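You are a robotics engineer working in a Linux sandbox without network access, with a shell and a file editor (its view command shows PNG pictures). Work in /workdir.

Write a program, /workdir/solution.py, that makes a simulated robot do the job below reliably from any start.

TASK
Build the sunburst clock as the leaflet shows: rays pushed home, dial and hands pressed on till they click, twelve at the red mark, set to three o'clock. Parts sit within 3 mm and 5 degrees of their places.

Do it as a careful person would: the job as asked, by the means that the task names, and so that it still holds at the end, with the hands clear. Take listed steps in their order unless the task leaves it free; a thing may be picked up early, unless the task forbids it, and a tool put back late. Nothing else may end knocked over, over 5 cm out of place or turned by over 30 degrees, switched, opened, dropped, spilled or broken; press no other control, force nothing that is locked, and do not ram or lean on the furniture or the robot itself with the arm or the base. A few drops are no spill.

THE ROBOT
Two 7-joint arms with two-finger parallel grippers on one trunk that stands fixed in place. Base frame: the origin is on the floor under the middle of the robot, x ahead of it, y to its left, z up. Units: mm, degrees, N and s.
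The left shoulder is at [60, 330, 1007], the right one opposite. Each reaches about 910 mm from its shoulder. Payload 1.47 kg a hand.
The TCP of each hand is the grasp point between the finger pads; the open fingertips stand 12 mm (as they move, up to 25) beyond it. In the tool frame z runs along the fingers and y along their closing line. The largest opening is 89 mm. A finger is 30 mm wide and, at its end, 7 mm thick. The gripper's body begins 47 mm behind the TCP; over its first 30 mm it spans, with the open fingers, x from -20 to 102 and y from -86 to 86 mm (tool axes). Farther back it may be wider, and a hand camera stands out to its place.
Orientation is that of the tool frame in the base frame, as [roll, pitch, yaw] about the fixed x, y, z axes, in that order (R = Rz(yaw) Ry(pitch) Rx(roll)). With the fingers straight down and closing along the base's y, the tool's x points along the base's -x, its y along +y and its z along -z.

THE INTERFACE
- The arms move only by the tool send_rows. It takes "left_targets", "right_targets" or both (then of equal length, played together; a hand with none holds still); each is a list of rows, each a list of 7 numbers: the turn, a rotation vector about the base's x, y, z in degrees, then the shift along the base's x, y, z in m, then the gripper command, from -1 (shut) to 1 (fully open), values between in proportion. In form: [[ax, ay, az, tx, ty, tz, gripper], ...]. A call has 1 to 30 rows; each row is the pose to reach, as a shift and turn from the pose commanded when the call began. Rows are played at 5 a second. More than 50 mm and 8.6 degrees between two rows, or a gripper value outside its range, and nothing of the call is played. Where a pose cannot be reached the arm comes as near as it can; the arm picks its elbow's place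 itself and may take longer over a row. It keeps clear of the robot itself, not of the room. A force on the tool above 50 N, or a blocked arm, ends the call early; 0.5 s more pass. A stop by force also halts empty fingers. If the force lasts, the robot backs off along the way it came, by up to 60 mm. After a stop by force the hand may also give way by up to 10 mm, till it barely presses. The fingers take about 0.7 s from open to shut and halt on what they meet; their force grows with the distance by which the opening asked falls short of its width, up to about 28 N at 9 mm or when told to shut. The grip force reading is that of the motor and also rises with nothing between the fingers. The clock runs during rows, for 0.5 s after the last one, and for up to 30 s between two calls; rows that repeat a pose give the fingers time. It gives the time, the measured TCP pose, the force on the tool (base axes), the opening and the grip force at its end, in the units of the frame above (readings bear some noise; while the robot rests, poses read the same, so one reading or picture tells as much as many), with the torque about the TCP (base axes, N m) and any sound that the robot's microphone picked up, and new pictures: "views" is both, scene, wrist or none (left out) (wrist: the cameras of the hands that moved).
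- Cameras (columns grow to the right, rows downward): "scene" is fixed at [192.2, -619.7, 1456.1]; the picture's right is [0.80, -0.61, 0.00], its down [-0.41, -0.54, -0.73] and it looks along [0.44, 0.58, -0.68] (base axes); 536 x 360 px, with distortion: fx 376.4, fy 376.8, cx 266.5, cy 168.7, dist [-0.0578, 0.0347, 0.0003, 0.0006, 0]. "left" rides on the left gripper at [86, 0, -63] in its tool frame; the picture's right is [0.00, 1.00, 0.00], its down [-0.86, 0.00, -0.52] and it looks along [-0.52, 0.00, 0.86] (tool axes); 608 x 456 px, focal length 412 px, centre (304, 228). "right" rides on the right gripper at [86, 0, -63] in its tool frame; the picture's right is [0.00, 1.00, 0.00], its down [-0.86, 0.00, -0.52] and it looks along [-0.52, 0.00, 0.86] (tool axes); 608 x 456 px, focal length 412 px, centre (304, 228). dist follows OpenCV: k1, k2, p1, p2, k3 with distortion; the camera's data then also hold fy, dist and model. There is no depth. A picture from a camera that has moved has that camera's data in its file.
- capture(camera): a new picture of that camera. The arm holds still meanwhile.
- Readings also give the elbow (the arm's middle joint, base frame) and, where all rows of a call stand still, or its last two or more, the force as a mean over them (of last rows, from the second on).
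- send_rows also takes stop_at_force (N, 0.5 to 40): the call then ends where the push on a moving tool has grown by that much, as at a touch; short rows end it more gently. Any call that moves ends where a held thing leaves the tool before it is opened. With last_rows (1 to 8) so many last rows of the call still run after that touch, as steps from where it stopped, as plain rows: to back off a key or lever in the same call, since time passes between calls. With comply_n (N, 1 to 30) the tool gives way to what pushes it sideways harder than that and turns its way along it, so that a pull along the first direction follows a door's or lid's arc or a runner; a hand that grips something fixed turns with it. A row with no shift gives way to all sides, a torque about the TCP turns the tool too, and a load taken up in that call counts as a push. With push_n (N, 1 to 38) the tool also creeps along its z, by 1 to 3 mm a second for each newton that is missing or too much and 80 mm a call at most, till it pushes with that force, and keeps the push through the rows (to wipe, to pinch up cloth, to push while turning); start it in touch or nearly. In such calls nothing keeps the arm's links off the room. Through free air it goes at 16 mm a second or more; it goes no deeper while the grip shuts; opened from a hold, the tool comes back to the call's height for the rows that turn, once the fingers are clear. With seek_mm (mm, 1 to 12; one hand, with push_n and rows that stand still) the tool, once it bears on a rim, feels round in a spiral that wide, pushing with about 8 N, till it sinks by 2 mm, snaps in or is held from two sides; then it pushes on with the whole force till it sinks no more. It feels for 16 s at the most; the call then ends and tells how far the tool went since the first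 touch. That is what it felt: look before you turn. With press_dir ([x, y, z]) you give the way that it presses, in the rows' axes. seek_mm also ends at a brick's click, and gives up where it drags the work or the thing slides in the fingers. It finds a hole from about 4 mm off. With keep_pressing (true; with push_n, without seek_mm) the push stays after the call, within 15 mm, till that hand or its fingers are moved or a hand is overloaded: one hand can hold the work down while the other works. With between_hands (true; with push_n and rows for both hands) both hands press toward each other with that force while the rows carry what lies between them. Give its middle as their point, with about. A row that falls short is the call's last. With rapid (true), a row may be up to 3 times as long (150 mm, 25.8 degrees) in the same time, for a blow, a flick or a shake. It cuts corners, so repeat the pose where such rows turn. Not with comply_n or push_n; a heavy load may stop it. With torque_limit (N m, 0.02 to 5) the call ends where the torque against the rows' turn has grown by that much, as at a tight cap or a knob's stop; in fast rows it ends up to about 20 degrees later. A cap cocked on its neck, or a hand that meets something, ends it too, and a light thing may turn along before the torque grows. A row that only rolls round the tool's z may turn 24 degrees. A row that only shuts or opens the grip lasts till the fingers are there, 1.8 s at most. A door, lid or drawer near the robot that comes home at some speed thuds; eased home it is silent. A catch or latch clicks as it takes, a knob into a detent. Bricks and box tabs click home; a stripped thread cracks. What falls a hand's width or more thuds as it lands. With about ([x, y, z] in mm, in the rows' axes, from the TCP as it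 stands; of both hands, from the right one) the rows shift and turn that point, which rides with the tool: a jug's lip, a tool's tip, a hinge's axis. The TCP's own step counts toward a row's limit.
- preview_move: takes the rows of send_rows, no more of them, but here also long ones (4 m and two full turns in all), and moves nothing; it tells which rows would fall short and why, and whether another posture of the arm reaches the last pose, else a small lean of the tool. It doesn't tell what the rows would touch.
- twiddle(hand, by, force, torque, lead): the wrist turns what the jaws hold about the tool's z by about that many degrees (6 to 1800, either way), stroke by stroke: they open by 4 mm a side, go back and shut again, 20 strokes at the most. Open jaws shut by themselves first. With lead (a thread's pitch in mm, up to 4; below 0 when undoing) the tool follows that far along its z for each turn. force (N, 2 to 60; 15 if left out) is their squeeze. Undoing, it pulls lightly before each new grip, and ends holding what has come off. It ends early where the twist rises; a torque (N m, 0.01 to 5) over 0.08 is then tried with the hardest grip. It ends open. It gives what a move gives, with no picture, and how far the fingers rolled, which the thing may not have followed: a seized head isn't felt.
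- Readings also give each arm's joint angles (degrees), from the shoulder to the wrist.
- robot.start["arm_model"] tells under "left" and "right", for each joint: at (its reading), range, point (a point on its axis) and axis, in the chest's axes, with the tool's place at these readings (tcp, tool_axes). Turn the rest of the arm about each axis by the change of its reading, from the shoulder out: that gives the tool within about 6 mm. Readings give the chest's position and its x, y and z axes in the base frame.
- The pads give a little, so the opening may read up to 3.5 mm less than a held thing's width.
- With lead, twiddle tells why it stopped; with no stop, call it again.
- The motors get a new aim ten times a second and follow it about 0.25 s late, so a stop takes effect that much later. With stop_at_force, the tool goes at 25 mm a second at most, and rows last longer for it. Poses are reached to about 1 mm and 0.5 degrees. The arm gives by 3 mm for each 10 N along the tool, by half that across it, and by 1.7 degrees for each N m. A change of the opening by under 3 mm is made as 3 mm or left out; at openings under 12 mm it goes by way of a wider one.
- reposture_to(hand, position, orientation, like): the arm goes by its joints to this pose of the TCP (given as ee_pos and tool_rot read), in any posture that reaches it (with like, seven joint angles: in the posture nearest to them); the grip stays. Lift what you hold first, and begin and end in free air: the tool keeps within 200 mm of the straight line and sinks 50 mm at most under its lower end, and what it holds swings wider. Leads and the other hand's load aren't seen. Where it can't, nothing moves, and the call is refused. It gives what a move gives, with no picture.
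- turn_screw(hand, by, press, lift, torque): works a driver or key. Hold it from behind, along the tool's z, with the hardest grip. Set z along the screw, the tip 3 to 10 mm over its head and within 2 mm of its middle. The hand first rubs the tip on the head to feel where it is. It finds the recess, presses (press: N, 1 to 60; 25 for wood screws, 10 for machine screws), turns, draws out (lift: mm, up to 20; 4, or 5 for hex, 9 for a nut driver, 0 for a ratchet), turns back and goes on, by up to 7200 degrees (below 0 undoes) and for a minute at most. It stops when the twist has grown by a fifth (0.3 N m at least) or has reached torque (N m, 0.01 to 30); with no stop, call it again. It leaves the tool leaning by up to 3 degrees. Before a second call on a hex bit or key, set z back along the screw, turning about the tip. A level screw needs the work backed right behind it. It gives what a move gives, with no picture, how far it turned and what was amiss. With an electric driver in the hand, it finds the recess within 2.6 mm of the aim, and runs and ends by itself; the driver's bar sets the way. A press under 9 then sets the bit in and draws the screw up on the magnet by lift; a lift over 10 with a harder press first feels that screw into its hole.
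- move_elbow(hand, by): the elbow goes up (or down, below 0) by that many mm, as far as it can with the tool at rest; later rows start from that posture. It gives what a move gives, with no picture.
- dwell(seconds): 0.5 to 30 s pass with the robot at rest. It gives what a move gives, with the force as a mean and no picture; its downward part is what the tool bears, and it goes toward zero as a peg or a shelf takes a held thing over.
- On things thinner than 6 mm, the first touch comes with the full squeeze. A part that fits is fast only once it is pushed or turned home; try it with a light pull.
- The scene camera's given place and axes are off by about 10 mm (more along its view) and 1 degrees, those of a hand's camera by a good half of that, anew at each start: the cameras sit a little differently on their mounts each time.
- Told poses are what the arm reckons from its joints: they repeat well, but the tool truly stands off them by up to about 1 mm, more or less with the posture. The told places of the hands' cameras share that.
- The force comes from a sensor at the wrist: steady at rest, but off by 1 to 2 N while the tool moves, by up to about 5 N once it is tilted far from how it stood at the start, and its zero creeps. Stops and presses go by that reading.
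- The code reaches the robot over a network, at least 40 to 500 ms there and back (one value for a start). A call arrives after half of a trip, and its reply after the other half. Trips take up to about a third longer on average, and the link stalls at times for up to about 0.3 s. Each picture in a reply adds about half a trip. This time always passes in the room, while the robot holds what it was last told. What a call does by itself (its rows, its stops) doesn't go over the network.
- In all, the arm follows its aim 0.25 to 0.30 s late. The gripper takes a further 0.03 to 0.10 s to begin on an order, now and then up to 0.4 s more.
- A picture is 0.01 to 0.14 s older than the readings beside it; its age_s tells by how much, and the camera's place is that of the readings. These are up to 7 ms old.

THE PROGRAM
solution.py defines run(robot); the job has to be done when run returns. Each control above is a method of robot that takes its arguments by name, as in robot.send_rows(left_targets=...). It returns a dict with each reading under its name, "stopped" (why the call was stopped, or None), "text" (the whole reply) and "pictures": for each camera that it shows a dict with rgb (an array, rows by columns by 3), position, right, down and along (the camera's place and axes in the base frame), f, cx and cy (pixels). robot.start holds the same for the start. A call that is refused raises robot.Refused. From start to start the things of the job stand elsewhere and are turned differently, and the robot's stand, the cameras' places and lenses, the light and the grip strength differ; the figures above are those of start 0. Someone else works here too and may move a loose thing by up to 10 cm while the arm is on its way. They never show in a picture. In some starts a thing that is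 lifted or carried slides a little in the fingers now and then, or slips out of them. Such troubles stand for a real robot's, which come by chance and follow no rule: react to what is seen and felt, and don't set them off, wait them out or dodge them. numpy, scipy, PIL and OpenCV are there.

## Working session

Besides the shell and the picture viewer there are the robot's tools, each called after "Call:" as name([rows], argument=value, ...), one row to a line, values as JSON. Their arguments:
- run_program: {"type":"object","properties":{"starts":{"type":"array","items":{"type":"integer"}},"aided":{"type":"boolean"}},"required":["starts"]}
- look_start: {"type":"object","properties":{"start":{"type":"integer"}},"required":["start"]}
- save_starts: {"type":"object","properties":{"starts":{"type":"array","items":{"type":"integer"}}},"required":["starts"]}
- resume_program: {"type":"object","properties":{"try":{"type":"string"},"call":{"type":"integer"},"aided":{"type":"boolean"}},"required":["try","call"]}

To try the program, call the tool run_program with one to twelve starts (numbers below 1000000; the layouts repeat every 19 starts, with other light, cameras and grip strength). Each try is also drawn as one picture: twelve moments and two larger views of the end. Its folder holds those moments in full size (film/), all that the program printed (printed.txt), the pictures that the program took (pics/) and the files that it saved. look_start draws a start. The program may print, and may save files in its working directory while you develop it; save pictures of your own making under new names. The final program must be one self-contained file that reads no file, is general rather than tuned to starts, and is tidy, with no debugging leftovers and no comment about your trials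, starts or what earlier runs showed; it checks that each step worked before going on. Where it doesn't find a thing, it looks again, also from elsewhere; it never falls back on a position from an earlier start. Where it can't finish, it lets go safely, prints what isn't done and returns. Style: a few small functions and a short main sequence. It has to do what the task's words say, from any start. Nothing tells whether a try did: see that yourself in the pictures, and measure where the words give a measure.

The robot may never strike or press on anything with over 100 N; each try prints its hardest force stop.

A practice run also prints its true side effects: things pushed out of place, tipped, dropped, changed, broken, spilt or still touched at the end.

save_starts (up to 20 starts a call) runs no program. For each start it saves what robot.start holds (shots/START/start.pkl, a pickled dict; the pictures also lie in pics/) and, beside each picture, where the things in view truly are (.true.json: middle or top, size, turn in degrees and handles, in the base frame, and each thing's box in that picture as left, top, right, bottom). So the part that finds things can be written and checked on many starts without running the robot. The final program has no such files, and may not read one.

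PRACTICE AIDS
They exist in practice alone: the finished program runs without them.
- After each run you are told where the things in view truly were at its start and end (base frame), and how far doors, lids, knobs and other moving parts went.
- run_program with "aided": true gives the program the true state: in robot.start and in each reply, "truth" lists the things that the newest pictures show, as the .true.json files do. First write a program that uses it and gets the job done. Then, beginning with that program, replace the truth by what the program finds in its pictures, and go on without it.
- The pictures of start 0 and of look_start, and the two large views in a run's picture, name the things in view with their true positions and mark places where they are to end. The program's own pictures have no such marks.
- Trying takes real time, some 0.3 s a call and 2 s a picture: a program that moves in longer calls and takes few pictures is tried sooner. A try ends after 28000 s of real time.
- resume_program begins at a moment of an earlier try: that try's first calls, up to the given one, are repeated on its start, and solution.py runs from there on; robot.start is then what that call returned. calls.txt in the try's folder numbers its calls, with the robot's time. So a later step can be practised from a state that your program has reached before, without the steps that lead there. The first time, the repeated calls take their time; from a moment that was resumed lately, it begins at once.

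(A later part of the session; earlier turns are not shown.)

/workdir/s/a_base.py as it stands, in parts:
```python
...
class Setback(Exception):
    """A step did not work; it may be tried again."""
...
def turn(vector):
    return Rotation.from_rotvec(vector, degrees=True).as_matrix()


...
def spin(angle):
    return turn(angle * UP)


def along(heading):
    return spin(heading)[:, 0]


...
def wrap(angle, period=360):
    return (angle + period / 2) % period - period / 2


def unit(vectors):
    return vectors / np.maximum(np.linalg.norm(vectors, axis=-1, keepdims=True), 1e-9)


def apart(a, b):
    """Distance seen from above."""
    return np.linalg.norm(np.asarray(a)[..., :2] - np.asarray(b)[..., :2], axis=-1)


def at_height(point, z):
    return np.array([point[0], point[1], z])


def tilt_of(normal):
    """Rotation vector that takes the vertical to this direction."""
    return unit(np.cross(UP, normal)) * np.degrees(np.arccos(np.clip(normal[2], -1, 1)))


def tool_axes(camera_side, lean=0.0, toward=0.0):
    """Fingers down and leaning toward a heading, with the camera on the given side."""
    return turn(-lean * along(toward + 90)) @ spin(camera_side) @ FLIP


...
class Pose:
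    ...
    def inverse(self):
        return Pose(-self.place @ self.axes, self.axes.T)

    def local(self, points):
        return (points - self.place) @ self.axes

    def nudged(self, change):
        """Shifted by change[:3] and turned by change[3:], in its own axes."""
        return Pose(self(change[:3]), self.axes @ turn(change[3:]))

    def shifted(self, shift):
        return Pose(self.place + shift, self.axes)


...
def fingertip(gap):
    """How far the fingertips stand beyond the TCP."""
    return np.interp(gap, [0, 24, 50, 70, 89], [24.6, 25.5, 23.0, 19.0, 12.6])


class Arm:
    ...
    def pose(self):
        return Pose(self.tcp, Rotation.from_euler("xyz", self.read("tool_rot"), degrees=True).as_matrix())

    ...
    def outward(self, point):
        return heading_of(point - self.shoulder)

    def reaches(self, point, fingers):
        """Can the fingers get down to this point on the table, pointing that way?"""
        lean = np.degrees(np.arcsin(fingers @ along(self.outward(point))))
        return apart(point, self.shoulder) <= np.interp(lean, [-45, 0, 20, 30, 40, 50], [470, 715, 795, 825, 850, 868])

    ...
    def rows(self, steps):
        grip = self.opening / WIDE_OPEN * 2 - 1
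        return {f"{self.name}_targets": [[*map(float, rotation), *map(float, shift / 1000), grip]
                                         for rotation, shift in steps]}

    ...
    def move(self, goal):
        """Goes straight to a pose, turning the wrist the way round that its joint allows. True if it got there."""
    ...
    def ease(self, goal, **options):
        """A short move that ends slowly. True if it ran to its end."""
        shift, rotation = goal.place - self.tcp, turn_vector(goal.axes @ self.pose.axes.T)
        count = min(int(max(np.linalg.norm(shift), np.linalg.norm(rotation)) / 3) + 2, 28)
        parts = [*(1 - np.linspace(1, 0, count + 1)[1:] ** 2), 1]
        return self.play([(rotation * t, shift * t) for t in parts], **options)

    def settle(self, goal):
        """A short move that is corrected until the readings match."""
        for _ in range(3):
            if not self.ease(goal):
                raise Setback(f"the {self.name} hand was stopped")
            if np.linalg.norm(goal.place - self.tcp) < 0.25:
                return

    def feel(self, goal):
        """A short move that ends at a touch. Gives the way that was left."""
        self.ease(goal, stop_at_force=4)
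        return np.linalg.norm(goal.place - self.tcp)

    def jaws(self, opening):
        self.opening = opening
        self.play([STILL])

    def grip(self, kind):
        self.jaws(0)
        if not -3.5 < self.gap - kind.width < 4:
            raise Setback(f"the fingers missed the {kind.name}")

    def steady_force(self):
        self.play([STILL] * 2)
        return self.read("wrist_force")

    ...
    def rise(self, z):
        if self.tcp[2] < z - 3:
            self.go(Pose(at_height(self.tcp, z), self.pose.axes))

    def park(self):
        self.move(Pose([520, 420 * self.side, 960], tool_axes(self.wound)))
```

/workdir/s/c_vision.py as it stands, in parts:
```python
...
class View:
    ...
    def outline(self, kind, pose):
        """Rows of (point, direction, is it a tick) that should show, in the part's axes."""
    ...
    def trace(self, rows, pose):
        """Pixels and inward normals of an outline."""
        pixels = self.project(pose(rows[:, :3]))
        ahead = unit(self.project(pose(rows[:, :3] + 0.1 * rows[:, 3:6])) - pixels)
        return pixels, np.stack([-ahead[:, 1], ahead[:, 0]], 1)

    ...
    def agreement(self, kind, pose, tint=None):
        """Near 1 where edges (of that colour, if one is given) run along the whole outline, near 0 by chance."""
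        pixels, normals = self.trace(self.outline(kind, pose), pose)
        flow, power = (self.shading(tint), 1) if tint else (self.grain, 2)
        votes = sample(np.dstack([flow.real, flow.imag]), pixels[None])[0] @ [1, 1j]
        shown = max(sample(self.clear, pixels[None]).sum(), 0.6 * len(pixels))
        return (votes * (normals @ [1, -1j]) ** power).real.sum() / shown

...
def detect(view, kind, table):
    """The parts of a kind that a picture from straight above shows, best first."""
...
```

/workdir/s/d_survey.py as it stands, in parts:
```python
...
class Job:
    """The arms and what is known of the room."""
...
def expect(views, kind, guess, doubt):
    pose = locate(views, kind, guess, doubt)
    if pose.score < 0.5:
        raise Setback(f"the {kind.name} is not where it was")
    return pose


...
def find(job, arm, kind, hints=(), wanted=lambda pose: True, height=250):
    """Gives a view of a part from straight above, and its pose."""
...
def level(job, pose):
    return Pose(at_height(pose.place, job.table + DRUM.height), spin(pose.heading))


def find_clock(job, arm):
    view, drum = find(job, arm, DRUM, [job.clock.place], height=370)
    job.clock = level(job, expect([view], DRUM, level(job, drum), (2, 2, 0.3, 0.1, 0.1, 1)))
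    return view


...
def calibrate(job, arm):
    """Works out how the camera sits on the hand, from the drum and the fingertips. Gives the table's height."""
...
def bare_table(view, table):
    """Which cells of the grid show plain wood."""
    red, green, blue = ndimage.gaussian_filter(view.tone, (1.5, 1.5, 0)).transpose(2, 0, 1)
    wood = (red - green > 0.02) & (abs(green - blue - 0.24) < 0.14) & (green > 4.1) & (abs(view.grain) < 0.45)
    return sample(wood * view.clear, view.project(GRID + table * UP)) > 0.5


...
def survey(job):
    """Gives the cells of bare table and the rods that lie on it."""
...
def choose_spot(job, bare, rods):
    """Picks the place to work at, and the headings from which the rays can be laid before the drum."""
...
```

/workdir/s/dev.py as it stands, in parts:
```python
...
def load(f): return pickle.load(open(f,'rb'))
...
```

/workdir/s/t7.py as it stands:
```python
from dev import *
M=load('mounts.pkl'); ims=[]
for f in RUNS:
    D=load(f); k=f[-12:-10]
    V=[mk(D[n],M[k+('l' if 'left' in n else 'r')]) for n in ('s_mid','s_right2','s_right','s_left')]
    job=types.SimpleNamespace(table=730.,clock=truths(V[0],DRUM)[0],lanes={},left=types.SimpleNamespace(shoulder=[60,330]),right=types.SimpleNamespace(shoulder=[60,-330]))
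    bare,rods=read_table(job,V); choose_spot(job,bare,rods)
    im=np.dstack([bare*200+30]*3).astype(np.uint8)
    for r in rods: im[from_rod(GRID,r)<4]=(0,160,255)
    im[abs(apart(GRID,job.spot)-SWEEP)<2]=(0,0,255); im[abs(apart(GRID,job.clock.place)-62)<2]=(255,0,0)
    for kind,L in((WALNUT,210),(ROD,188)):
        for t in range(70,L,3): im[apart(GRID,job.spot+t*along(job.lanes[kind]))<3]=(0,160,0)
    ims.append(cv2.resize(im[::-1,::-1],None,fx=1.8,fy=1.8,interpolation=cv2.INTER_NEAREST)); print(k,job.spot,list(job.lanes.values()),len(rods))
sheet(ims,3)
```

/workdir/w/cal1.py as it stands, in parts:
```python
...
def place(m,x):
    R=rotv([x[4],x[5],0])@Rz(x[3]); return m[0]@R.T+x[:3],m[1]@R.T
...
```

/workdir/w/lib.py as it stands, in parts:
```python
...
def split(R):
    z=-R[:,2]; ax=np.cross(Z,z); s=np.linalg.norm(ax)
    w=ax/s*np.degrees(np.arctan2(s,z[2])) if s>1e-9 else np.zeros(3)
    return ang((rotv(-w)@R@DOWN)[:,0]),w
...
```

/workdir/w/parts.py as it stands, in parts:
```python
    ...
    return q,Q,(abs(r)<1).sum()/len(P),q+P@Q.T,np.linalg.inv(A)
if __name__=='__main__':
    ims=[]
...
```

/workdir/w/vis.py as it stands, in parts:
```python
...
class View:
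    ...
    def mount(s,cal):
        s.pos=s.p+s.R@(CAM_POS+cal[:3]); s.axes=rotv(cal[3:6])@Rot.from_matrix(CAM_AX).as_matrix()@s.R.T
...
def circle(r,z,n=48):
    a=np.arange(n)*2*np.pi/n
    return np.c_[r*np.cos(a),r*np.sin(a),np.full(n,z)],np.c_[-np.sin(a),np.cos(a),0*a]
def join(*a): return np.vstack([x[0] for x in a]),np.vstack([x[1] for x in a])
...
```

View /workdir/w/a.png

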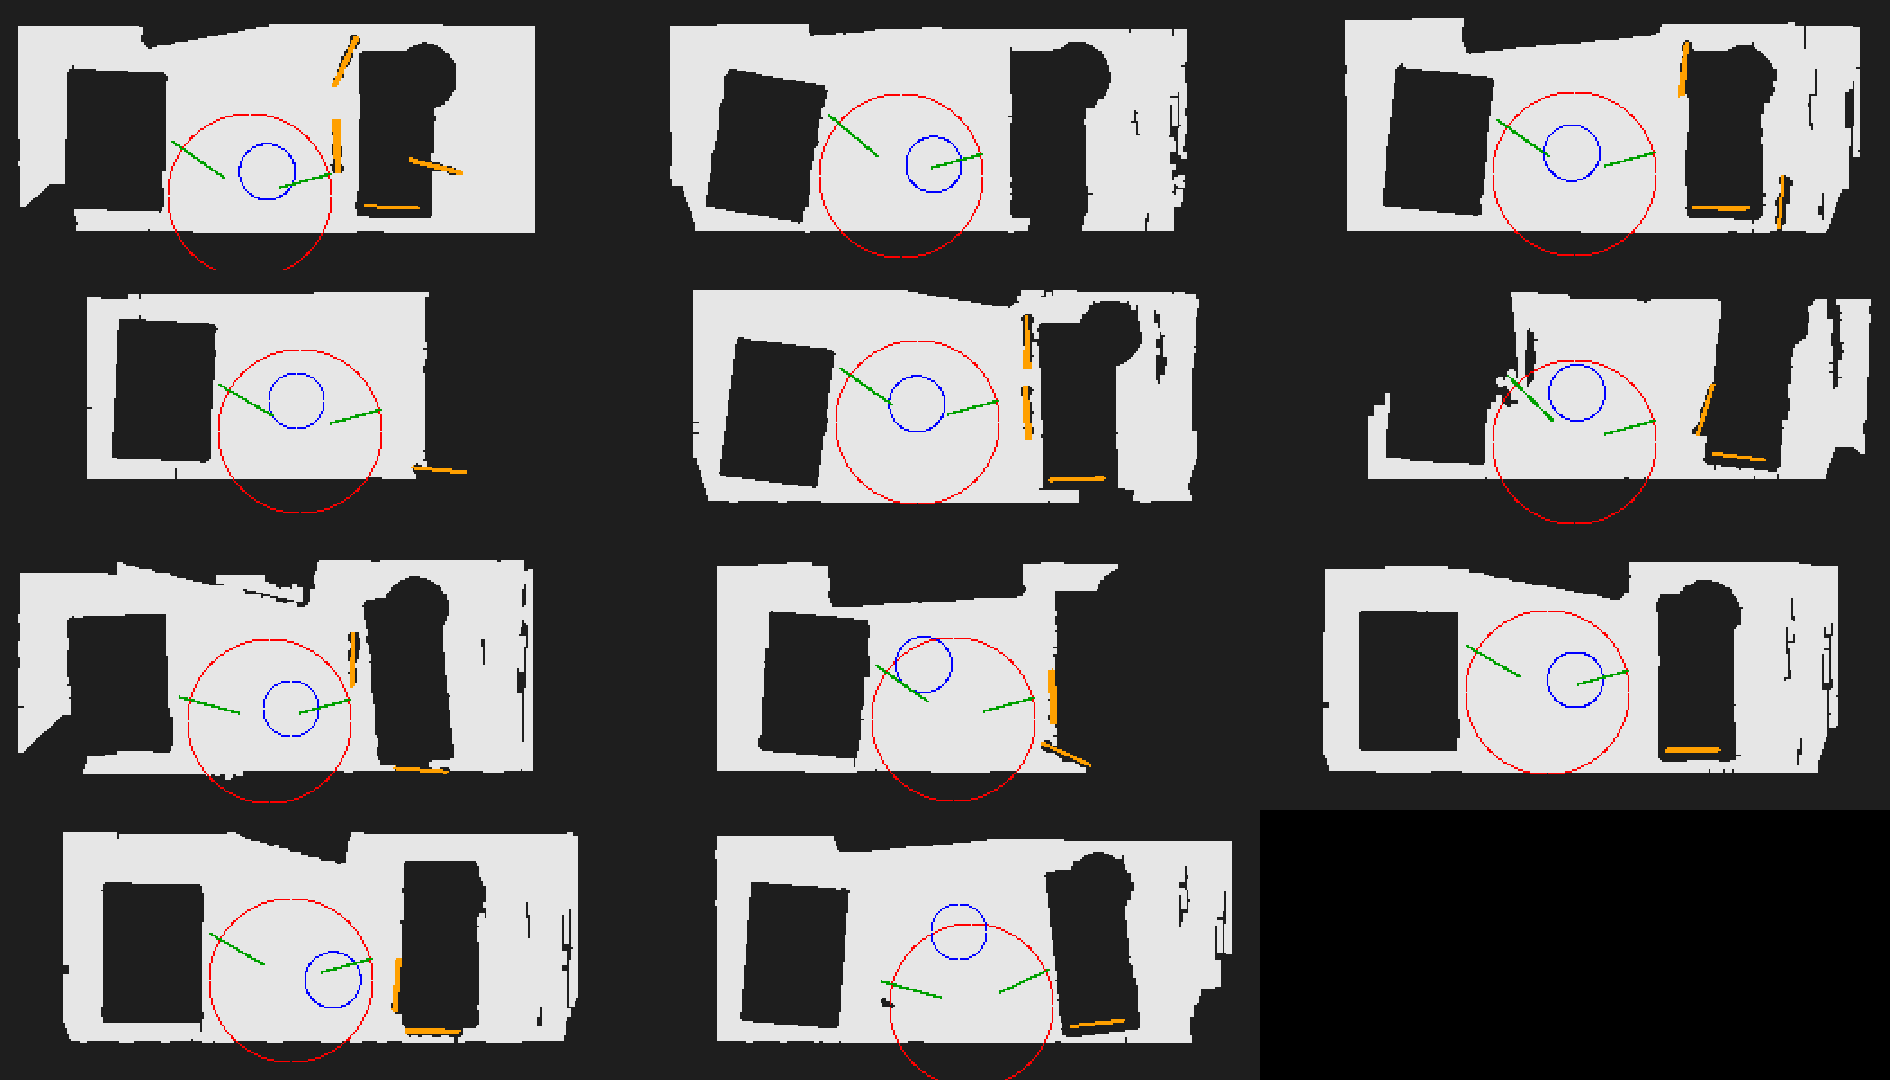

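```bash
cd /workdir/s && python3 - <<'E'
s=open('d_survey.py').read()
s=s.replace('''    wood = (red - green > 0.02) & (abs(green - blue - 0.24) < 0.14) & (green > 4.1) & (abs(view.grain) < 0.45)
''','''    wood = (green - blue < 0.42) & ((red > 5.55) | (red - green > 0.02) & (green - blue > 0.08) & (green > 4.1))
''')
s=s.replace("Job:\n","Job:\n")
open('d_survey.py','w').write(s)
E
cat > e_handling.py <<'E'

# ---------------------------------------------------------------- handling

CARRY = 70      # height over the table at which parts travel


def lowest(tool, gap, normal=UP):
    """Level of the fingers' lowest corner, along a normal."""
    x, y, z = normal @ tool.axes
    return normal @ tool.place + fingertip(gap) * z - 15 * abs(x) - (gap / 2 + 7) * abs(y)


def grip_axes(arm, kind, part):
    """The most upright way to hold a part that the arm can reach, with the camera well off the table."""
    frame = part.axes if kind is WALNUT else turn(tilt_of(part.axes[:, 2])) @ spin(part.heading)
    if kind is DIAL:
        frame = turn(tilt_of(part.axes[:, 2])) @ spin(arm.outward(part.place))
    options = [(abs(pitch) + 2.5 * abs(roll) + flip / 20,
                frame @ turn([roll, 0, 0]) @ turn([0, pitch, 0]) @ tool_axes(flip))
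               for pitch, roll, flip in product(range(-48, 49, 3), range(-27, 28, 3), (0, 180))]
    for _, axes in sorted(options, key=lambda option: option[0]):
        if axes[2, 0] > -0.25 and arm.reaches(part.place, axes[:, 2]):
            return axes
    raise Setback(f"the {kind.name} is out of reach")


def grip_pose(job, kind, part, axes):
    """Where the tool grips a part: between the fingertips, toward their low corner if they lean."""
    normal = UP if kind.lying else part.axes[:, 2]
    floor = max(job.table, part.place[2] - kind.under) if kind.lying else normal @ part.place
    corner = -10 * np.clip(normal @ axes[:, 0] / 0.42, -1, 1)
    tool = Pose(part([0, 0, kind.grip]) - axes @ [corner, 0, fingertip(kind.width) - 4.5], axes)
    deepest = min(lowest(tool, gap, normal) for gap in (kind.width, kind.opening))
    return tool.shifted(max(0, floor + 1.2 - deepest) * normal)


def close_on(arm, kind, tool):
    """Comes down round a part and grips it."""
    arm.opening = kind.opening
    if arm.feel(tool) > 6:
        raise Setback(f"the fingers met something on the way to the {kind.name}")
    if arm.readings["stopped"]:
        arm.ease(arm.pose.shifted(UP))
    arm.grip(kind)


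def pick_up(job, arm, kind, view, part):
    """Takes a second, closer look at a part, grips and lifts it. Gives its pose in the tool's frame."""
    arm.opening = WIDE_OPEN if kind is DIAL else kind.opening
    for doubt in ((8, 8, 8, *np.array(kind.doubt[3:]) + [1, 5, 0]), (3, 3, 3, 3, 3, 2)):
        tool = grip_pose(job, kind, part, grip_axes(arm, kind, part))
        arm.go(tool.nudged([0, 0, -45, 0, 0, 0]))
        part, before = expect([view, arm.view()], kind, part, doubt), part
        if np.linalg.norm(part.place - before.place) < 12:
            break
    close_on(arm, kind, grip_pose(job, kind, part, grip_axes(arm, kind, part)))
    held = arm.pose.inverse() @ part
    held.place[1] = 0
    arm.go(arm.pose.shifted(max(20, job.table + CARRY - part.place[2]) * UP))
    return held


def bring_over(job, arm, tool):
    """Carries what the hand holds to just over a pose of the tool."""
    arm.go(Pose(at_height(tool.place, max(arm.tcp[2], tool.place[2] + 20)), tool.axes))
    arm.go(tool.shifted(20 * UP))
    if arm.gap < 5:
        raise Setback("the part has slipped from the fingers")


def lay_down(job, arm, kind, held, pose):
    """Lays a ray on the table, with the jaws level."""
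    x = unit(held.axes[:, 0] * [1, 0, 1])
    y = np.array([0, np.sign(held.axes[1, 1]), 0])
    tool = pose @ Pose(held.place, np.c_[x, y, np.cross(x, y)]).inverse()
    tool = tool.shifted(max(0.5, job.table + 1 - lowest(tool, kind.width)) * UP)
    bring_over(job, arm, tool)
    arm.feel(tool)
    arm.jaws(kind.opening)
    arm.rise(job.table + 100)


def let_go(job, arm):
    """Sets down whatever the hand holds, opens it and takes it out of the way."""
    if arm.opening == 0 and arm.gap > 3:
        arm.feel(arm.pose.shifted((job.table - lowest(arm.pose, arm.gap)) * UP))
    if arm.opening == 0:
        arm.jaws(min(arm.gap + 14, WIDE_OPEN))
    arm.move(arm.pose.shifted(max(0, job.table + 130 - arm.tcp[2]) * UP))
    arm.park()


def grip_spindle(job, arm, toward, camera_side):
    axes = tool_axes(camera_side, 20, toward)
    offset = 10.5 * UP - 22 * axes[:, 2]
    arm.opening = WIDE_OPEN
    arm.go(Pose(job.clock.place + offset + 75 * UP, axes))
    job.clock = level(job, expect([arm.view()], DRUM, job.clock, (6, 6, 0.3, 0.1, 0.1, 4)))
    arm.opening = DRUM.opening
    arm.go(Pose(job.clock.place + offset + 30 * UP, axes))
    close_on(arm, DRUM, Pose(job.clock.place + offset, axes))


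def turn_clock(job, arm, heading):
    """Lifts the clock by its spindle and sets it down on the work spot, its red mark at that heading."""
    for _ in range(5):
        if abs(wrap(heading - job.clock.heading)) < 6 and apart(job.clock.place, job.spot) < 6:
            return
        toward = arm.outward(job.clock.place) - np.clip(wrap(heading - job.clock.heading), -75, 75) / 2
        grip_spindle(job, arm, toward, toward)
        angle, shift = np.clip(wrap(heading - job.clock.heading), -75, 75), at_height(job.spot - job.clock.place, 0)
        lift, offset = UP * (7 if np.linalg.norm(shift) < 12 else 20), arm.tcp - job.clock.place
        parts = np.linspace(0, 1, int(max(abs(angle) / 5, np.linalg.norm(shift) / 15)) + 2)
        path = [(0, 0.5), *((t, 1) for t in parts), (1, 1), (1, 0.6), (1, 0.3), (1, 0.1), (1, 0), (1, 0)]
        if not arm.play([(angle * t * UP, spin(angle * t) @ offset - offset + shift * t + lift * up) for t, up in path]):
            raise Setback("the clock did not turn freely")
        job.clock = Pose(job.clock.place + shift, spin(job.clock.heading + angle))
        arm.jaws(DRUM.opening)
        arm.rise(job.table + 110)
    raise Setback("the clock does not stay where it is put")
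E
cat > f_rays.py <<'E'

# ---------------------------------------------------------------- the rays

SOCKET_HEIGHT = 11
TENON = 24
SOCKETS = {WALNUT: range(0, 360, 60), ROD: range(30, 360, 60)}     # counted from the red mark


def in_socket(job, kind, socket, out=0.0):
    """Pose of a ray in line with a socket, so far short of home."""
    heading = job.clock.heading + socket
    return Pose(at_height(job.clock.place + (kind.home + out) * along(heading), job.table + SOCKET_HEIGHT), spin(heading))


def on_table(job, kind, place, heading):
    return Pose(at_height(place, job.table + kind.lying), spin(heading) @ turn([0, -kind.sag, 0]))


def short_of_home(job, kind, socket, ray):
    """How far a ray sticks out of this socket, or None if it is not in it."""
    home = in_socket(job, kind, socket)
    out, aside, _ = home.local(ray.place)
    return out if -5 < out < TENON - 3 and abs(aside) < 4 and abs(wrap(ray.heading - home.heading)) < 6 else None


def inspect(job, arm, kind):
    """Looks at the clock and tells for each socket how far its ray is short of home, or None if it has none."""
    view, state = find_clock(job, arm), {}
    for socket in SOCKETS[kind]:
        fits = [locate([view], kind, in_socket(job, kind, socket, out), (4, 1.5, 0.3, 0.3, 0.3, 1), 1) for out in (0, 13)]
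        ray = max(fits, key=lambda pose: pose.score)
        seen = (ray.score + view.agreement(kind, ray, kind.tints[0])) / 2 > 0.45
        state[socket] = short_of_home(job, kind, socket, ray) if seen else None
    return state


def fetch_ray(job, arm, kind, socket):
    """Brings the nearest loose ray and lays it on the table before a socket."""
    def loose(ray):
        return all(short_of_home(job, kind, other, ray) is None for other in SOCKETS[kind])

    held = pick_up(job, arm, kind, *find(job, arm, kind, wanted=loose))
    before = in_socket(job, kind, socket, TENON + 10)
    ray = on_table(job, kind, before.place, before.heading)
    lay_down(job, arm, kind, held, ray)
    return ray


def hold_both(job, arm, kind, ray):
    """The other hand takes the spindle, this one the ray, upright. Gives the ray's pose in the tool's frame."""
    arm.opening = WIDE_OPEN
    arm.go(Pose(ray.place + 150 * UP, tool_axes(ray.heading)))
    grip_spindle(job, arm.partner, ray.heading, ray.heading + 180)
    view = arm.view()
    job.clock = level(job, expect([view], DRUM, job.clock, (3, 3, 0.3, 0.1, 0.1, 2)))
    ray = expect([view], kind, ray, (9, 9, 0.3, 0.3, 0.3, 8))
    tool = grip_pose(job, kind, ray, tool_axes(ray.heading))
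    arm.opening = kind.opening
    arm.go(tool.shifted(25 * UP))
    close_on(arm, kind, tool)
    held = arm.pose.inverse() @ ray
    held.place[1] = 0
    return held


def start_tenon(job, arm, kind, socket, held):
    """Lines the ray up with the socket and feels its tenon in. Gives the ray's pose in the tool's frame."""
    mouth = in_socket(job, kind, socket, TENON + 3)
    arm.settle(arm.pose.shifted((SOCKET_HEIGHT - kind.lying) * UP))
    arm.settle(in_socket(job, kind, socket, TENON + 8) @ held.inverse())
    view = arm.view()
    held = view.tool.inverse() @ expect([view], kind, view.tool @ held, (1, 1.5, 0.1, 0.1, 0.1, 4))
    for aside, up in ((0, 0), (0, 1.3), (0, -1.3), (1.3, 0), (-1.3, 0), (0, 2.6), (0, -2.6)):
        tool = mouth.nudged([0, aside, up, 0, 0, 0]) @ held.inverse()
        arm.settle(tool)
        idle = arm.steady_force()
        arm.ease(tool.shifted(-9 * mouth.axes[:, 0]))
        if (arm.steady_force() - idle) @ mouth.axes[:, 0] < 1.5:
            return held
        arm.ease(tool)
    arm.settle(in_socket(job, kind, socket, TENON + 10) @ held.inverse())
    raise Setback(f"the {kind.name} does not enter its socket")


def push_home(job, arm, kind, socket, held, squeeze):
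    """Slides the ray in, then both hands press toward each other by so many mm and relax."""
    home = in_socket(job, kind, socket)
    inward = -home.axes[:, 0]
    arm.ease(arm.pose.shifted(home.local(arm.pose(held.place))[0] * inward))
    for parts in ((0.25, 0.5, 0.75, 1, 1, 1), (-0.35, -0.7, -1, -1)):
        against = arm.partner.rows([(np.zeros(3), -inward * squeeze * t) for t in parts])
        if not arm.play([(np.zeros(3), inward * squeeze * t) for t in parts], **against):
            raise Setback("the push was stopped")


def fit_ray(job, arm, kind, socket, out):
    """Gets one ray home: a new one, or the one that sticks out of this socket by so much."""
    turn_clock(job, arm, job.lanes[kind] - socket)
    ray = fetch_ray(job, arm, kind, socket) if out is None else in_socket(job, kind, socket, out)
    held = hold_both(job, arm, kind, ray)
    if out is None:
        held = start_tenon(job, arm, kind, socket, held)
    push_home(job, arm, kind, socket, held, 7 if out is None else 16)
    for hand, opening in ((arm, kind.opening), (arm.partner, DRUM.opening)):
        hand.jaws(opening)
        hand.rise(job.table + 130)
    arm.partner.park()


def fit_next_ray(job, arm, kind):
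    """True once all six rays of a kind are seen home."""
    state = inspect(job, arm, kind)
    todo = [socket for socket, out in state.items() if out is None or out > 1.5]
    if todo:
        socket = min(todo, key=lambda socket: abs(wrap(job.lanes[kind] - socket - job.clock.heading - 2)))
        fit_ray(job, arm, kind, socket, state[socket])
    return not todo
E
cat > z_main.py <<'E'

# ---------------------------------------------------------------- the job


def get_ready(job):
    """Calibrates both cameras and picks the place to work at."""
    for arm in (job.right, job.left):
        if not arm.mount.any():
            arm.partner.park()
            job.table = (calibrate(job, arm) + job.table) / 2 if arm.partner.mount.any() else calibrate(job, arm)
    choose_spot(job, *survey(job))
    job.right.park()
    return True


def persist(job, step, rounds):
    """Repeats a step until it reports that it is done; after a setback the hands let go first."""
    for _ in range(rounds):
        try:
            if step():
                return True
        except (Setback, job.left.robot.Refused) as setback:
            print("Trying again:", setback)
            for arm in sorted((job.left, job.right), key=lambda arm: arm.tcp[2]):
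                let_go(job, arm)
    return False


def run(robot):
    job = Job(robot)
    steps = [("finding the drum", lambda: get_ready(job), 5),
             ("walnut rays", lambda: fit_next_ray(job, job.left, WALNUT), 16),
             ("brass rods", lambda: job.left.park() or fit_next_ray(job, job.right, ROD), 16)]
    while steps and persist(job, *steps[0][1:]):
        steps.pop(0)
    for arm in (job.left, job.right):
        let_go(job, arm)
    print("Not done: " + ", ".join(step[0] for step in steps) if steps else "The clock is built.")
E
cat > tape.py <<'E'
"""dev only: record / replay wrapper with logging"""
import pickle,glob,time,sys,os,re,traceback,functools
import numpy as np, cv2
class Stop(BaseException): pass
def pack(r):
    r=dict(r); r['pictures']={k:{**p,'rgb':cv2.imencode('.png',np.asarray(p['rgb'],np.uint8),[cv2.IMWRITE_PNG_COMPRESSION,1])[1]} for k,p in (r.get('pictures') or {}).items()}; return r
def unpack(r):
    r=dict(r); r['pictures']={k:{**p,'rgb':cv2.imdecode(p['rgb'],1)} for k,p in r['pictures'].items()}; return r
def read(f):
    out=[]
    with open(f,'rb') as h:
        while 1:
            try: out.append(pickle.load(h))
            except Exception: return out
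class Tape:
    def __init__(s,robot,past=None,upto=0,last=10**9):
        s.robot=robot; s.past=read(past)[:upto+1] if past else []; s.n=0; s.last=last; s.truth=None
        s.Refused=robot.Refused if robot else type('Refused',(Exception,),{})
        s.out=open('tape.pkl','wb') if robot else None
        s.start=unpack(s.past[0][2]) if s.past else robot.start
        if s.out: pickle.dump(s.past[0] if s.past else ('start',{},pack(s.start)),s.out)
    def call(s,name,**k):
        s.n+=1
        if s.n>s.last: raise Stop()
        if s.n<len(s.past):
            e=s.past[s.n]; r=unpack(e[2])
            if e[0]!=name or set(e[1])!=set(k): print('TAPE MISMATCH',s.n,name,list(k),list(e[1])); raise Stop()
        elif not s.robot: raise Stop()
        else: r=getattr(s.robot,name)(**k); e=(name,k,pack(r))
        if s.out: pickle.dump(e,s.out); s.out.flush()
        if r.get('truth') and r.get('pictures'): s.truth=r['truth']
        ex=[e[:170] for e in r['text'].split('chest axes')[-1].split('\n')[1:] if e.strip() and not re.match(r'(picture|left camera|right camera|truth)',e)]
        if r['stopped'] or r.get('heard') or 'short' in r['text']: print('   ',s.n,'!',r['stopped'],r.get('heard'),ex)
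        s.reply=r
        return r
    def __getattr__(s,name): return functools.partial(s.call,name)
def program(tape,snap=None,extra=None):
    src=open(snap).read() if snap else ''.join(open(f).read() for f in sorted(glob.glob('/workdir/s/[a-z]_*.py')))
    if tape.out: open('all.txt','w').write(src)
    G={'__name__':'prog'}; import types; m=types.ModuleType('prog'); sys.modules['prog']=m; G=m.__dict__
    exec(compile(src,'all.py','exec'),G); G['T']=tape
    exec(open('/workdir/s/hooks.py').read(),G)
    if extra: exec(extra,G)
    return G
def go(robot,past=None,upto=0,last=10**9,extra=None,snap=None):
    t=Tape(robot,past,upto,last); G=program(t,snap,extra); t0=time.process_time()
    try: G['run'](t)
    except Stop: print('stopped at',t.n)
    except Exception: print(traceback.format_exc())
    print('calls',t.n,'cpu',round(time.process_time()-t0)); return G
E
cat > hooks.py <<'E'
np.set_printoptions(precision=1,suppress=True,linewidth=200)
SEEN=[]
def tpose(t):
    n=t['name']; c=np.array(t['centre']); y=t['yaw']
    if n=='clock drum': return DRUM,Pose(at_height(c,754),spin(y+90))
    if n=='clock dial': return DIAL,Pose(c-[0,0,3],spin(y+90))
    if n=='walnut ray': return WALNUT,Pose(c-8*along(y),spin(y))
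    if n=='brass rod': return ROD,Pose(c+6*along(y),spin(y))
    if n=='short hour hand': return HOUR,Pose(c-15.7*along(y)-[0,0,4],spin(y))
    if n=='long minute hand': return MINUTE,Pose(c-24.5*along(y+90)-[0,0,5],spin(y+90))
    return None,None
def vs(kind,p):
    ts=[q for k,q in map(tpose,T.truth or []) if k is kind]
    if not ts: return ''
    t=min(ts,key=lambda t:apart(t.place,p.place)); return f'err {t.local(p.place)} {wrap(p.heading-t.heading):.1f}'
def show(x):
    if isinstance(x,Pose): return f'<{x.place} h{x.heading:.1f} t{tilt_of(x.axes[:,2]*np.sign(x.axes[2,2]))[:2]} s{x.score:.2f}>'
    if isinstance(x,(Kind,Arm)): return x.name
    if isinstance(x,float): return f'{x:.1f}'
    if isinstance(x,dict): return ' '.join(f'{show(k)}:{show(v)}' for k,v in x.items())
    if isinstance(x,(tuple,list)): return ' '.join(show(v) for v in x)
    if isinstance(x,(View,Job)) or callable(x) or isinstance(x,np.ndarray) and x.size>9: return ''
    return str(x)
def log(name,after=None,args=True):
    f=globals().get(name)
    if not f: return
    def g(*a,**k):
        if not after: print(T.n,name,show(a) if args else '')
        r=f(*a,**k)
        if after: print(' ',T.n,name,after(r,*a))
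        return r
    globals()[name]=g
_loc=locate
def locate(views,kind,guess,doubt,tries=3):
    p=_loc(views,kind,guess,doubt,tries)
    if tries>1 or sys._getframe(1).f_code.co_name=='inspect':
        if not T.out: SEEN.append((T.n,views,kind,p,guess))
        if tries>1: print('   ',T.n,'see',kind.name,show(p),'moved',guess.local(p.place),vs(kind,p))
    return p
import sys
for n in ('fit_ray','turn_clock','fetch_ray','hold_both','start_tenon','push_home','fit_dial','fit_hand','press_on','put_on'): log(n)
log('calibrate',lambda r,j,a:f'{a.name} table {r:.1f} mount {np.round(a.mount,2).tolist()}')
log('choose_spot',lambda r,j,*a:f'{j.spot} {show(j.lanes)}')
log('inspect',lambda r,*a:show(r))
log('find',lambda r,j,a,k,*b:f'{k.name} {show(r)} {vs(k,r[1])}')
log('close_on',lambda r,a,k,t:f'{a.name} {k.name} gap {a.gap} off {a.tcp-t.place} tilt {tilt_of(-t.axes[:,2])[:2]} j7 {a.read("joint angles")[6]}')
_sf=Arm.steady_force
def sf(s):
    f=_sf(s); print('   ',T.n,'force',f,'tcp',s.tcp,'| other',s.partner.read('wrist_force'),s.partner.tcp); return f
Arm.steady_force=sf
_play=Arm.play
def play(s,steps,**o):
    r=_play(s,steps,**o)
    if s.partner.name+'_targets' in o or 'push_n' in o: print('   ',T.n,'push',s.read('wrist_force'),s.tcp,'| other',s.partner.read('wrist_force'),s.partner.tcp)
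    return r
Arm.play=play
E
cat > ../solution.py <<'E'
import sys
sys.path.insert(0,'/workdir/s')
import tape
def run(robot):
    tape.go(robot,last=150)
E
python3 t7.py
```

```text
46 [616.   0.   0.] [75, -75] 9
38 [620.   0.   0.] [50, -75] 9
39 [620. -96.   0.] [55, -75] 6
41 [644. -64.   0.] [60, -75] 9
42 [664. -32.   0.] [55, -75] 9
47 [620. -96.   0.] [60, -75] 3
48 [624.   0.   0.] [75, -75] 5
49 [ 612. -108.    0.] [55, -75] 9
50 [664. -32.   0.] [60, -75] 2
52 [620. -44.   0.] [60, -75] 6
54 [640. -68.   0.] [55, -75] 1
```

Call:
run_program(starts=[1], aided=true)

```text
start 1: the program ran to its end; ended at 311 s after 150 calls; force stops 0; side effects: none; picture: runs/019_start1/film.png
truly, at the start (base frame, mm): clock drum middle [659.0, -94.0, 756.0], turned -173.0 degrees; walnut ray middle [564.0, 190.0, 752.0], turned -96.0 degrees; brass rod middle [538.0, -425.0, 750.0], turned -91.0 degrees; walnut ray middle [610.0, 185.0, 752.0], turned -96.0 degrees; brass rod middle [573.0, -425.0, 750.0], turned -91.0 degrees; walnut ray middle [656.0, 180.0, 752.0], turned -96.0 degrees; brass rod middle [608.0, -426.0, 750.0], turned -91.0 degrees; walnut ray middle [701.0, 175.0, 752.0], turned -96.0 degrees; brass rod middle [846.0, -346.0, 737.0], turned -6.0 degrees; walnut ray middle [747.0, 170.0, 752.0], turned -96.0 degrees; brass rod middle [550.0, -562.0, 737.0], turned -5.0 degrees; walnut ray middle [793.0, 165.0, 752.0], turned -96.0 degrees; brass rod middle [713.0, -428.0, 750.0], turned -91.0 degrees; clock dial middle [821.0, -475.0, 754.0], turned 16.0 degrees; short hour hand middle [636.0, 286.0, 742.0], turned -6.0 degrees; long minute hand middle [754.0, 274.0, 743.0], turned -96.0 degrees
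truly, at the end (base frame, mm): clock drum middle [621.0, -96.0, 756.0], turned -95.0 degrees; walnut ray middle [577.0, 1.0, 740.0], turned 113.0 degrees; brass rod middle [538.0, -425.0, 750.0], turned -91.0 degrees; walnut ray middle [701.0, 19.0, 734.0], turned 55.0 degrees; brass rod middle [573.0, -425.0, 750.0], turned -91.0 degrees; walnut ray middle [763.0, 5.0, 734.0], turned 64.0 degrees; brass rod middle [608.0, -426.0, 750.0], turned -91.0 degrees; walnut ray middle [701.0, 175.0, 752.0], turned -96.0 degrees; brass rod middle [846.0, -346.0, 737.0], turned -6.0 degrees; walnut ray middle [747.0, 170.0, 752.0], turned -96.0 degrees; brass rod middle [550.0, -562.0, 737.0], turned -5.0 degrees; brass rod middle [713.0, -428.0, 750.0], turned -91.0 degrees; clock dial middle [821.0, -475.0, 754.0], turned 16.0 degrees; short hour hand middle [636.0, 286.0, 742.0], turned -6.0 degrees; long minute hand middle [754.0, 274.0, 743.0], turned -96.0 degrees; ray rest middle [681.0, 203.0, 739.0], turned -96.0 degrees
ut ray 120 None
82 turn_clock  left -65
82 fetch_ray  left walnut ray 120
  86 find walnut ray  <[564.5 198.2 750.6] h-96.0 t[-1.5 -0.3] s0.87> err [-0.2 -0.4 -1.4] 0.0
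    88 see walnut ray <[564.6 197.9 751.6] h-96.2 t[ 0.  -1.3] s0.87> moved [0.3 0.2 1. ] err [ 0.1 -0.2 -0.4] -0.2
  90 close_on left walnut ray gap 24.0 off [ 0.5  0.2 -0. ] tilt [ 0.  -1.3] j7 -84.1
96 hold_both  left walnut ray <[697.   11.1 734.4] h54.4 t[0. 0.] s0.00>
    99 see drum <[621.2 -96.3 754.1] h-65.7 t[ 0. -0.] s0.97> moved [0.4 0.9 0.1] err [0.3 0.1 0.1] 0.3
  102 close_on right drum gap 10.0 off [ 0.7 -0.4 -0.8] tilt [ 16.3 -11.6] j7 109.5
    103 see drum <[621.1 -96.7 753.9] h-65.8 t[ 0. -0.] s0.96> moved [ 0.3 -0.3  0. ] err [-0.7 -0.7 -0.1] 0.2
    103 see walnut ray <[696.9  13.2 734.4] h53.7 t[-0.  0.] s0.92> moved [1.6 1.3 0. ] err [0.3 0.7 0.4] -0.3
  106 close_on left walnut ray gap 24.0 off [-0.1 -0.1  0.3] tilt [ 0. -0.] j7 72.3
106 start_tenon  left walnut ray 120 <[ 0.2  0.  22.5] h-0.4 t[0.1 0.1] s0.00>
    113 see walnut ray <[696.5   7.7 740.9] h55.2 t[-0.  0.] s0.90> moved [-0.6  0.  -0. ] err [ 0.3  0.1 -0.1] 0.2
    117 force [ 0.2  0.1 -0.2] tcp [694.4   4.8 763.5] | other [ 0.2 -0.4  0.1] [ 617.5 -102.9  784.3]
    119 force [ 0.2  0.  -0.4] tcp [689.7  -1.9 763.1] | other [ 0.3 -0.4  0.2] [ 617.5 -102.9  784.3]
119 push_home  left walnut ray 120 <[-0.4 -0.  22.5] h-0.9 t[0.1 0.1] s0.00> 7
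    121 push [ 7.6  5.8 -1. ] [679.  -16.1 763.8] | other [-7.3 -6.9  2.7] [ 618.9 -101.7  784.4]
    122 push [-0.2  0.5 -0.1] [678.5 -17.1 763.1] | other [ 0.7 -0.8  0.1] [ 617.2 -102.8  784.4]
  129 find drum  <[620.6 -97.1 751.5] h-65.1 t[-0.  0.] s0.97> err [-0.1 -0.4 -2.5] -0.1
    129 see drum <[620.6 -97.1 753.9] h-65.1 t[-0.  0.] s0.97> moved [ 0.   0.  -0.1] err [-0.1 -0.4 -0.1] -0.1
  129 inspect 0:None 60:None 120:-1.5 180:None 240:None 300:None
129 fit_ray  left walnut ray 60 None
129 turn_clock  left -5
    131 see drum <[620.4 -97.1 753.8] h-65.2 t[-0. -0.] s0.97> moved [-0.  -0.2 -0.2] err [-0.2 -0.6 -0.2] -0.2
  134 close_on left drum gap 10.0 off [ 0.7 -0.   0.2] tilt [-18.5  -7.7] j7 -45.1
137 fetch_ray  left walnut ray 60
  141 find walnut ray  <[610.3 193.1 750.8] h-96.3 t[-1.4  0.2] s0.87> err [-0.1 -0.5 -1.2] -0.3
    143 see walnut ray <[610.5 192.7 751.7] h-96.4 t[ 0.1 -0. ] s0.89> moved [0.4 0.2 0.9] err [ 0.2 -0.3 -0.3] -0.4
  145 close_on left walnut ray gap 24.0 off [0.2 0.5 0.4] tilt [ 0.1 -0. ] j7 -87.3
stopped at 151
calls 151 cpu 19
```

```bash
cd /workdir && head -42 runs/019_start1/printed.txt | cut -c1-220; cd s; python3 - <<'E'
s=open('tape.py').read()
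s=s.replace('''    t=Tape(robot,past,upto,last);''','''    real=sys.stdout
    if robot: sys.stdout=open('log.txt','w',buffering=1)
    t=Tape(robot,past,upto,last);''').replace("round(time.process_time()-t0)); return G","""round(time.process_time()-t0))
    if robot:
        sys.stdout=real; print(*[l[:110] for l in open('log.txt').read().split('\\n') if re.match('Trying|Not done|The clock|Trace|calls|\\\\w*Error',l)][-8:],sep='\\n')
    return G""")
open('tape.py','w').write(s)
E
cat > ../solution.py <<'E'
import sys
sys.path.insert(0,'/workdir/s')
import tape
def run(robot):
    tape.go(robot)
E
```

```text
  4 find drum  <[656.7 -88.5 755.5] h-83.4 t[-0.  0.] s0.96> err [-5.7 -1.6  1.5] -0.4
    12 see drum <[655.  -89.2 757.3] h-83.4 t[ 0.  -0.1] s0.98> moved [ 0.5 -1.8  1.8] err [-5.2 -3.4  3.3] -0.4
    12 see drum <[654.4 -90.4 758.5] h-83.4 t[-0.1 -0.4] s0.97> moved [ 1.6 -2.5  2.9] err [-4.1 -4.1  4.5] -0.4
    12 see drum <[655.  -89.4 759.1] h-83.3 t[-0.1 -0.2] s0.97> moved [ 0.7 -1.8  3.6] err [-5.  -3.4  5.1] -0.3
    12 see drum <[654.3 -90.3 759.2] h-83.4 t[ 0.1 -0.4] s0.97> moved [ 1.5 -2.6  3.7] err [-4.2 -4.2  5.2] -0.4
  12 calibrate right table 730.4 mount [1.42, 4.67, 6.61, 0.47, -0.2, 0.45]
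  16 find drum  <[656.9 -88.8 746.2] h-82.8 t[-0.  0.] s0.95> err [-5.4 -1.5 -7.8] 0.2
    24 see drum <[659.4 -88.4 745. ] h-82.9 t[ 0.1 -0. ] s0.98> moved [ 0.   2.6 -1.2] err [-5.5  1.1 -9. ] 0.1
    24 see drum <[659.7 -89.2 746.1] h-82.8 t[0.1 0.3] s0.97> moved [ 0.7  2.7 -0.1] err [-4.7  1.2 -7.9] 0.2
    24 see drum <[659.8 -88.2 745.8] h-82.9 t[0.4 0.1] s0.95> moved [-0.2  2.9 -0.5] err [-5.7  1.5 -8.2] 0.1
    24 see drum <[659.8 -88.9 746.4] h-83.0 t[ 0.1 -0. ] s0.97> moved [0.5 2.9 0.1] err [-5.   1.4 -7.6] 0.0
  24 calibrate left table 729.5 mount [4.08, 5.01, -5.54, -0.1, -0.05, -0.11]
  38 find drum  <[658.2 -94.  751.4] h-82.8 t[0. 0.] s0.96> err [-0.1 -0.8 -2.6] 0.2
    38 see drum <[658.2 -94.  753.9] h-82.9 t[0. 0.] s0.96> moved [-0.   0.  -0.1] err [-0.1 -0.8 -0.1] 0.1
  38 choose_spot [620. -96.   0.] walnut ray:55 brass rod:-75
  41 find drum  <[658.  -93.6 751.4] h-82.8 t[0. 0.] s0.97> err [-0.5 -1.  -2.6] 0.2
    41 see drum <[658.  -93.6 753.9] h-82.9 t[-0. -0.] s0.96> moved [ 0.   0.  -0.1] err [-0.5 -0.9 -0.1] 0.1
  41 inspect 0:None 60:None 120:None 180:None 240:None 300:None
41 fit_ray  left walnut ray 120 None
41 turn_clock  left -65
    43 see drum <[658.3 -94.  753.8] h-82.9 t[-0.  0.] s0.98> moved [ 0.4  0.2 -0.2] err [-0.  -0.7 -0.2] 0.1
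  46 close_on left drum gap 10.0 off [-0.1 -0.3 -0.1] tilt [-14.  -14.3] j7 -18.3
49 fetch_ray  left walnut ray 120
  53 find walnut ray  <[656.1 187.9 750.8] h-96.3 t[-1.4  0.2] s0.86> err [ 0.1 -0.7 -1.2] -0.3
    55 see walnut ray <[656.1 187.7 751.7] h-96.4 t[0.2 0.6] s0.88> moved [0.2 0.  0.9] err [ 0.3 -0.7 -0.3] -0.4
  57 close_on left walnut ray gap 24.0 off [0.3 0.4 1. ] tilt [0.2 0.6] j7 -83.8
63 hold_both  left walnut ray <[695.7  12.1 734.4] h55.0 t[0. 0.] s0.00>
    66 see drum <[621.5 -96.3 754.1] h-65.6 t[ 0. -0.] s0.96> moved [0.9 1.2 0.2] err [0.5 0.3 0.1] 0.4
  69 close_on right drum gap 10.0 off [-0.5  0.1  0.2] tilt [ 16.4 -11.5] j7 106.7
    70 see drum <[620.4 -96.2 754. ] h-65.7 t[ 0. -0.] s0.94> moved [-0.6 -1.   0. ] err [-0.1 -0.6 -0. ] 0.3
    70 see walnut ray <[696.4  13.4 734.4] h54.5 t[ 0. -0.] s0.92> moved [1.5 0.1 0. ] err [-0.  -0.   0.4] -0.5
Trying again: the fingers missed the walnut ray
    77 ! stopped in row 2 (right hand): the force on the tool changed by as much as was asked; the commanded pose now lies on the row's line, as far along as the tool got None ["stopped in row 2 (right hand): the force o
  82 find drum  <[620.1 -96.3 751.2] h-65.5 t[-0.  0.] s0.96> err [-0.1 -0.9 -2.8] 0.5
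    82 see drum <[620.2 -96.3 753.9] h-65.6 t[-0. -0.] s0.96> moved [ 0.   0.1 -0.1] err [-0.1 -0.8 -0.1] 0.4
  82 inspect 0:None 60:None 120:None 180:None 240:None 300:None
82 fit_ray  left walnut ray 120 None
82 turn_clock  left -65
82 fetch_ray  left walnut ray 120
  86 find walnut ray  <[564.5 198.2 750.6] h-96.0 t[-1.5 -0.3] s0.87> err [-0.2 -0.4 -1.4] 0.0
    88 see walnut ray <[564.6 197.9 751.6] h-96.2 t[ 0.  -1.3] s0.87> moved [0.3 0.2 1. ] err [ 0.1 -0.2 -0.4] -0.2
  90 close_on left walnut ray gap 24.0 off [ 0.5  0.2 -0. ] tilt [ 0.  -1.3] j7 -84.1
```

```bash
cd /workdir/s && cat > rp.py <<'E'
"""replay a run offline: from rp import *; G=replay('019',last)"""
import tape,glob,io,contextlib,sys,numpy as np,cv2
def path(run): return glob.glob(f'/workdir/runs/{run}*')[-1] if run[0]=='0' or run[0]=='1' and '_' in run else None
def replay(run,last=10**9,old=True,quiet=True,extra=None):
    d=sorted(glob.glob(f'/workdir/runs/{run}*'))[-1]
    with contextlib.redirect_stdout(io.StringIO() if quiet else sys.stdout):
        return tape.go(None,d+'/tape.pkl',10**9,last,extra,d+'/all.txt' if old else None)
class Run:
    """random access to a run's views with the present code"""
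    def __init__(s,run):
        import re,types
        s.d=sorted(glob.glob(f'/workdir/runs/{run}*'))[-1]; s.t=tape.read(s.d+'/tape.pkl')
        s.T=types.SimpleNamespace(out=None,n=0,truth=None); s.G=tape.program(s.T)
        txt=open(s.d+('/log.txt' if glob.glob(s.d+'/log.txt') else '/printed.txt')).read()
        s.mount={m[0]:np.array(eval(m[2])) for m in re.findall(r'calibrate (\w+) table (\S+) mount (.*)',txt)}
    def job(s,n):
        import types
        r=tape.unpack(s.t[n][2]); job=s.G['Job'](types.SimpleNamespace(start=r)); s.T.truth=r.get('truth'); s.T.n=n
        for a in (job.left,job.right): a.mount=s.mount.get(a.name,np.zeros(6))
        return job,r
    def view(s,n):
        job,r=s.job(n); h=list(r['pictures'])[0]; a=getattr(job,h); return s.G['View'](r['pictures'][h],a,(a,a.partner))
    def pics(s,a=0,b=10**9): return [i for i,e in enumerate(s.t) if e[2]['pictures'] and a<=i<=b and i]
def draw(v,items=(),sc=1,crop=None,gamma=.7):
    im=(v.rgb/255)**gamma*255
    im=cv2.resize(im.clip(0,255)[:,:,::-1].astype(np.uint8),None,fx=sc,fy=sc,interpolation=cv2.INTER_CUBIC); U=[]
    for kind,pose in items:
        uv=(v.trace(v.outline(kind,pose),pose)[0]+.5)*sc-.5; U.append(uv)
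        for q in uv: cv2.circle(im,tuple(int(round(a*16)) for a in q),12,(255,255,0),-1,cv2.LINE_AA,4)
    if crop:
        c=(np.vstack(U).min(0)+np.vstack(U).max(0))/2; im=cv2.getRectSubPix(im,crop,tuple(map(float,c)))
    return im
def sheet(ims,cols,out='/workdir/w/a.png'):
    ims=list(ims)
    while len(ims)%cols: ims.append(np.zeros_like(ims[0]))
    cv2.imwrite(out,np.vstack([np.hstack(ims[i:i+cols]) for i in range(0,len(ims),cols)]))
if __name__=='__main__':
    R=Run(sys.argv[1]); ns=[int(a) for a in sys.argv[2:]]
    if len(ns)==2 and ns[1]<0: ns=R.pics(ns[0],-ns[1])
    ims=[]
    for n in ns:
        im=draw(R.view(n),sc=1 if len(ns)<=3 else .75); cv2.putText(im,str(n),(5,22),0,.7,(0,0,255),2); ims.append(im)
    sheet(ims,min(len(ims),4))
E
cat > t6.py <<'E'
from rp import *
R=Run('019'); globals().update({k:v for k,v in R.G.items() if k[0]!='_'})
for n in (70,71,72,73,82):
    print(n,R.t[n][2]['clock'],[t['centre'] for t in R.t[n][2].get('truth') or [] if t['name']=='walnut ray'][:3])
ims=[]
v=R.view(70); ims.append(draw(v))
v=R.view(84); f=detect(v,WALNUT,730); print([show(p) for p in f]); ims.append(draw(v,[(WALNUT,p) for p in f]))
t=[p for k,p in map(tpose,T.truth) if k is WALNUT and p.place[2]<740]; print([(v.agreement(WALNUT,p),v.agreement(WALNUT,p,RUDDY),v.agreement(WALNUT,p,DARK)) for p in t])
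v=R.view(113); ims.append(draw(v))
v=R.view(129); job,_=R.job(129); job.clock=Pose([620.6,-97.1,754],spin(-65.1)); p=locate([v],WALNUT,in_socket(job,WALNUT,120),(4,1.5,.3,.3,.3,1),1); print(vs(WALNUT,p))
ims+=[draw(v),draw(v,[(WALNUT,p)],3,(608,456))]
sheet(ims,3)
E
python3 t6.py
```

```text
70 147.1 [[564.0, 190.0, 752.0], [610.0, 185.0, 752.0], [701.0, 20.0, 734.0]]
71 148.9 [[564.0, 190.0, 752.0], [610.0, 185.0, 752.0], [763.0, 5.0, 734.0]]
72 151.8 [[564.0, 190.0, 752.0], [610.0, 185.0, 752.0], [763.0, 5.0, 734.0]]
73 153.2 [[564.0, 190.0, 752.0], [610.0, 185.0, 752.0], [763.0, 5.0, 734.0]]
82 172.2 [[564.0, 190.0, 752.0], [610.0, 185.0, 752.0], [763.0, 5.0, 734.0]]
['<[793.3 172.  748.5] h-96.6 t[-0.5 -0.1] s0.85>', '<[609.2 192.4 748.6] h-96.1 t[-1.2  0. ] s0.83>', '<[563.1 197.6 748.2] h-96.0 t[-1.   0.1] s0.83>', '<[747.3 177.2 748.7] h-96.5 t[-1.   0.1] s0.82>', '<[701.3 182.3 749.1] h-96.4 t[-1.1  0.1] s0.82>']
[(np.float64(0.7600375954497138), np.float64(0.2734420792461306), np.float64(0.4717308455045584))]
err [-2.4  0.9  1. ] 0.5
```

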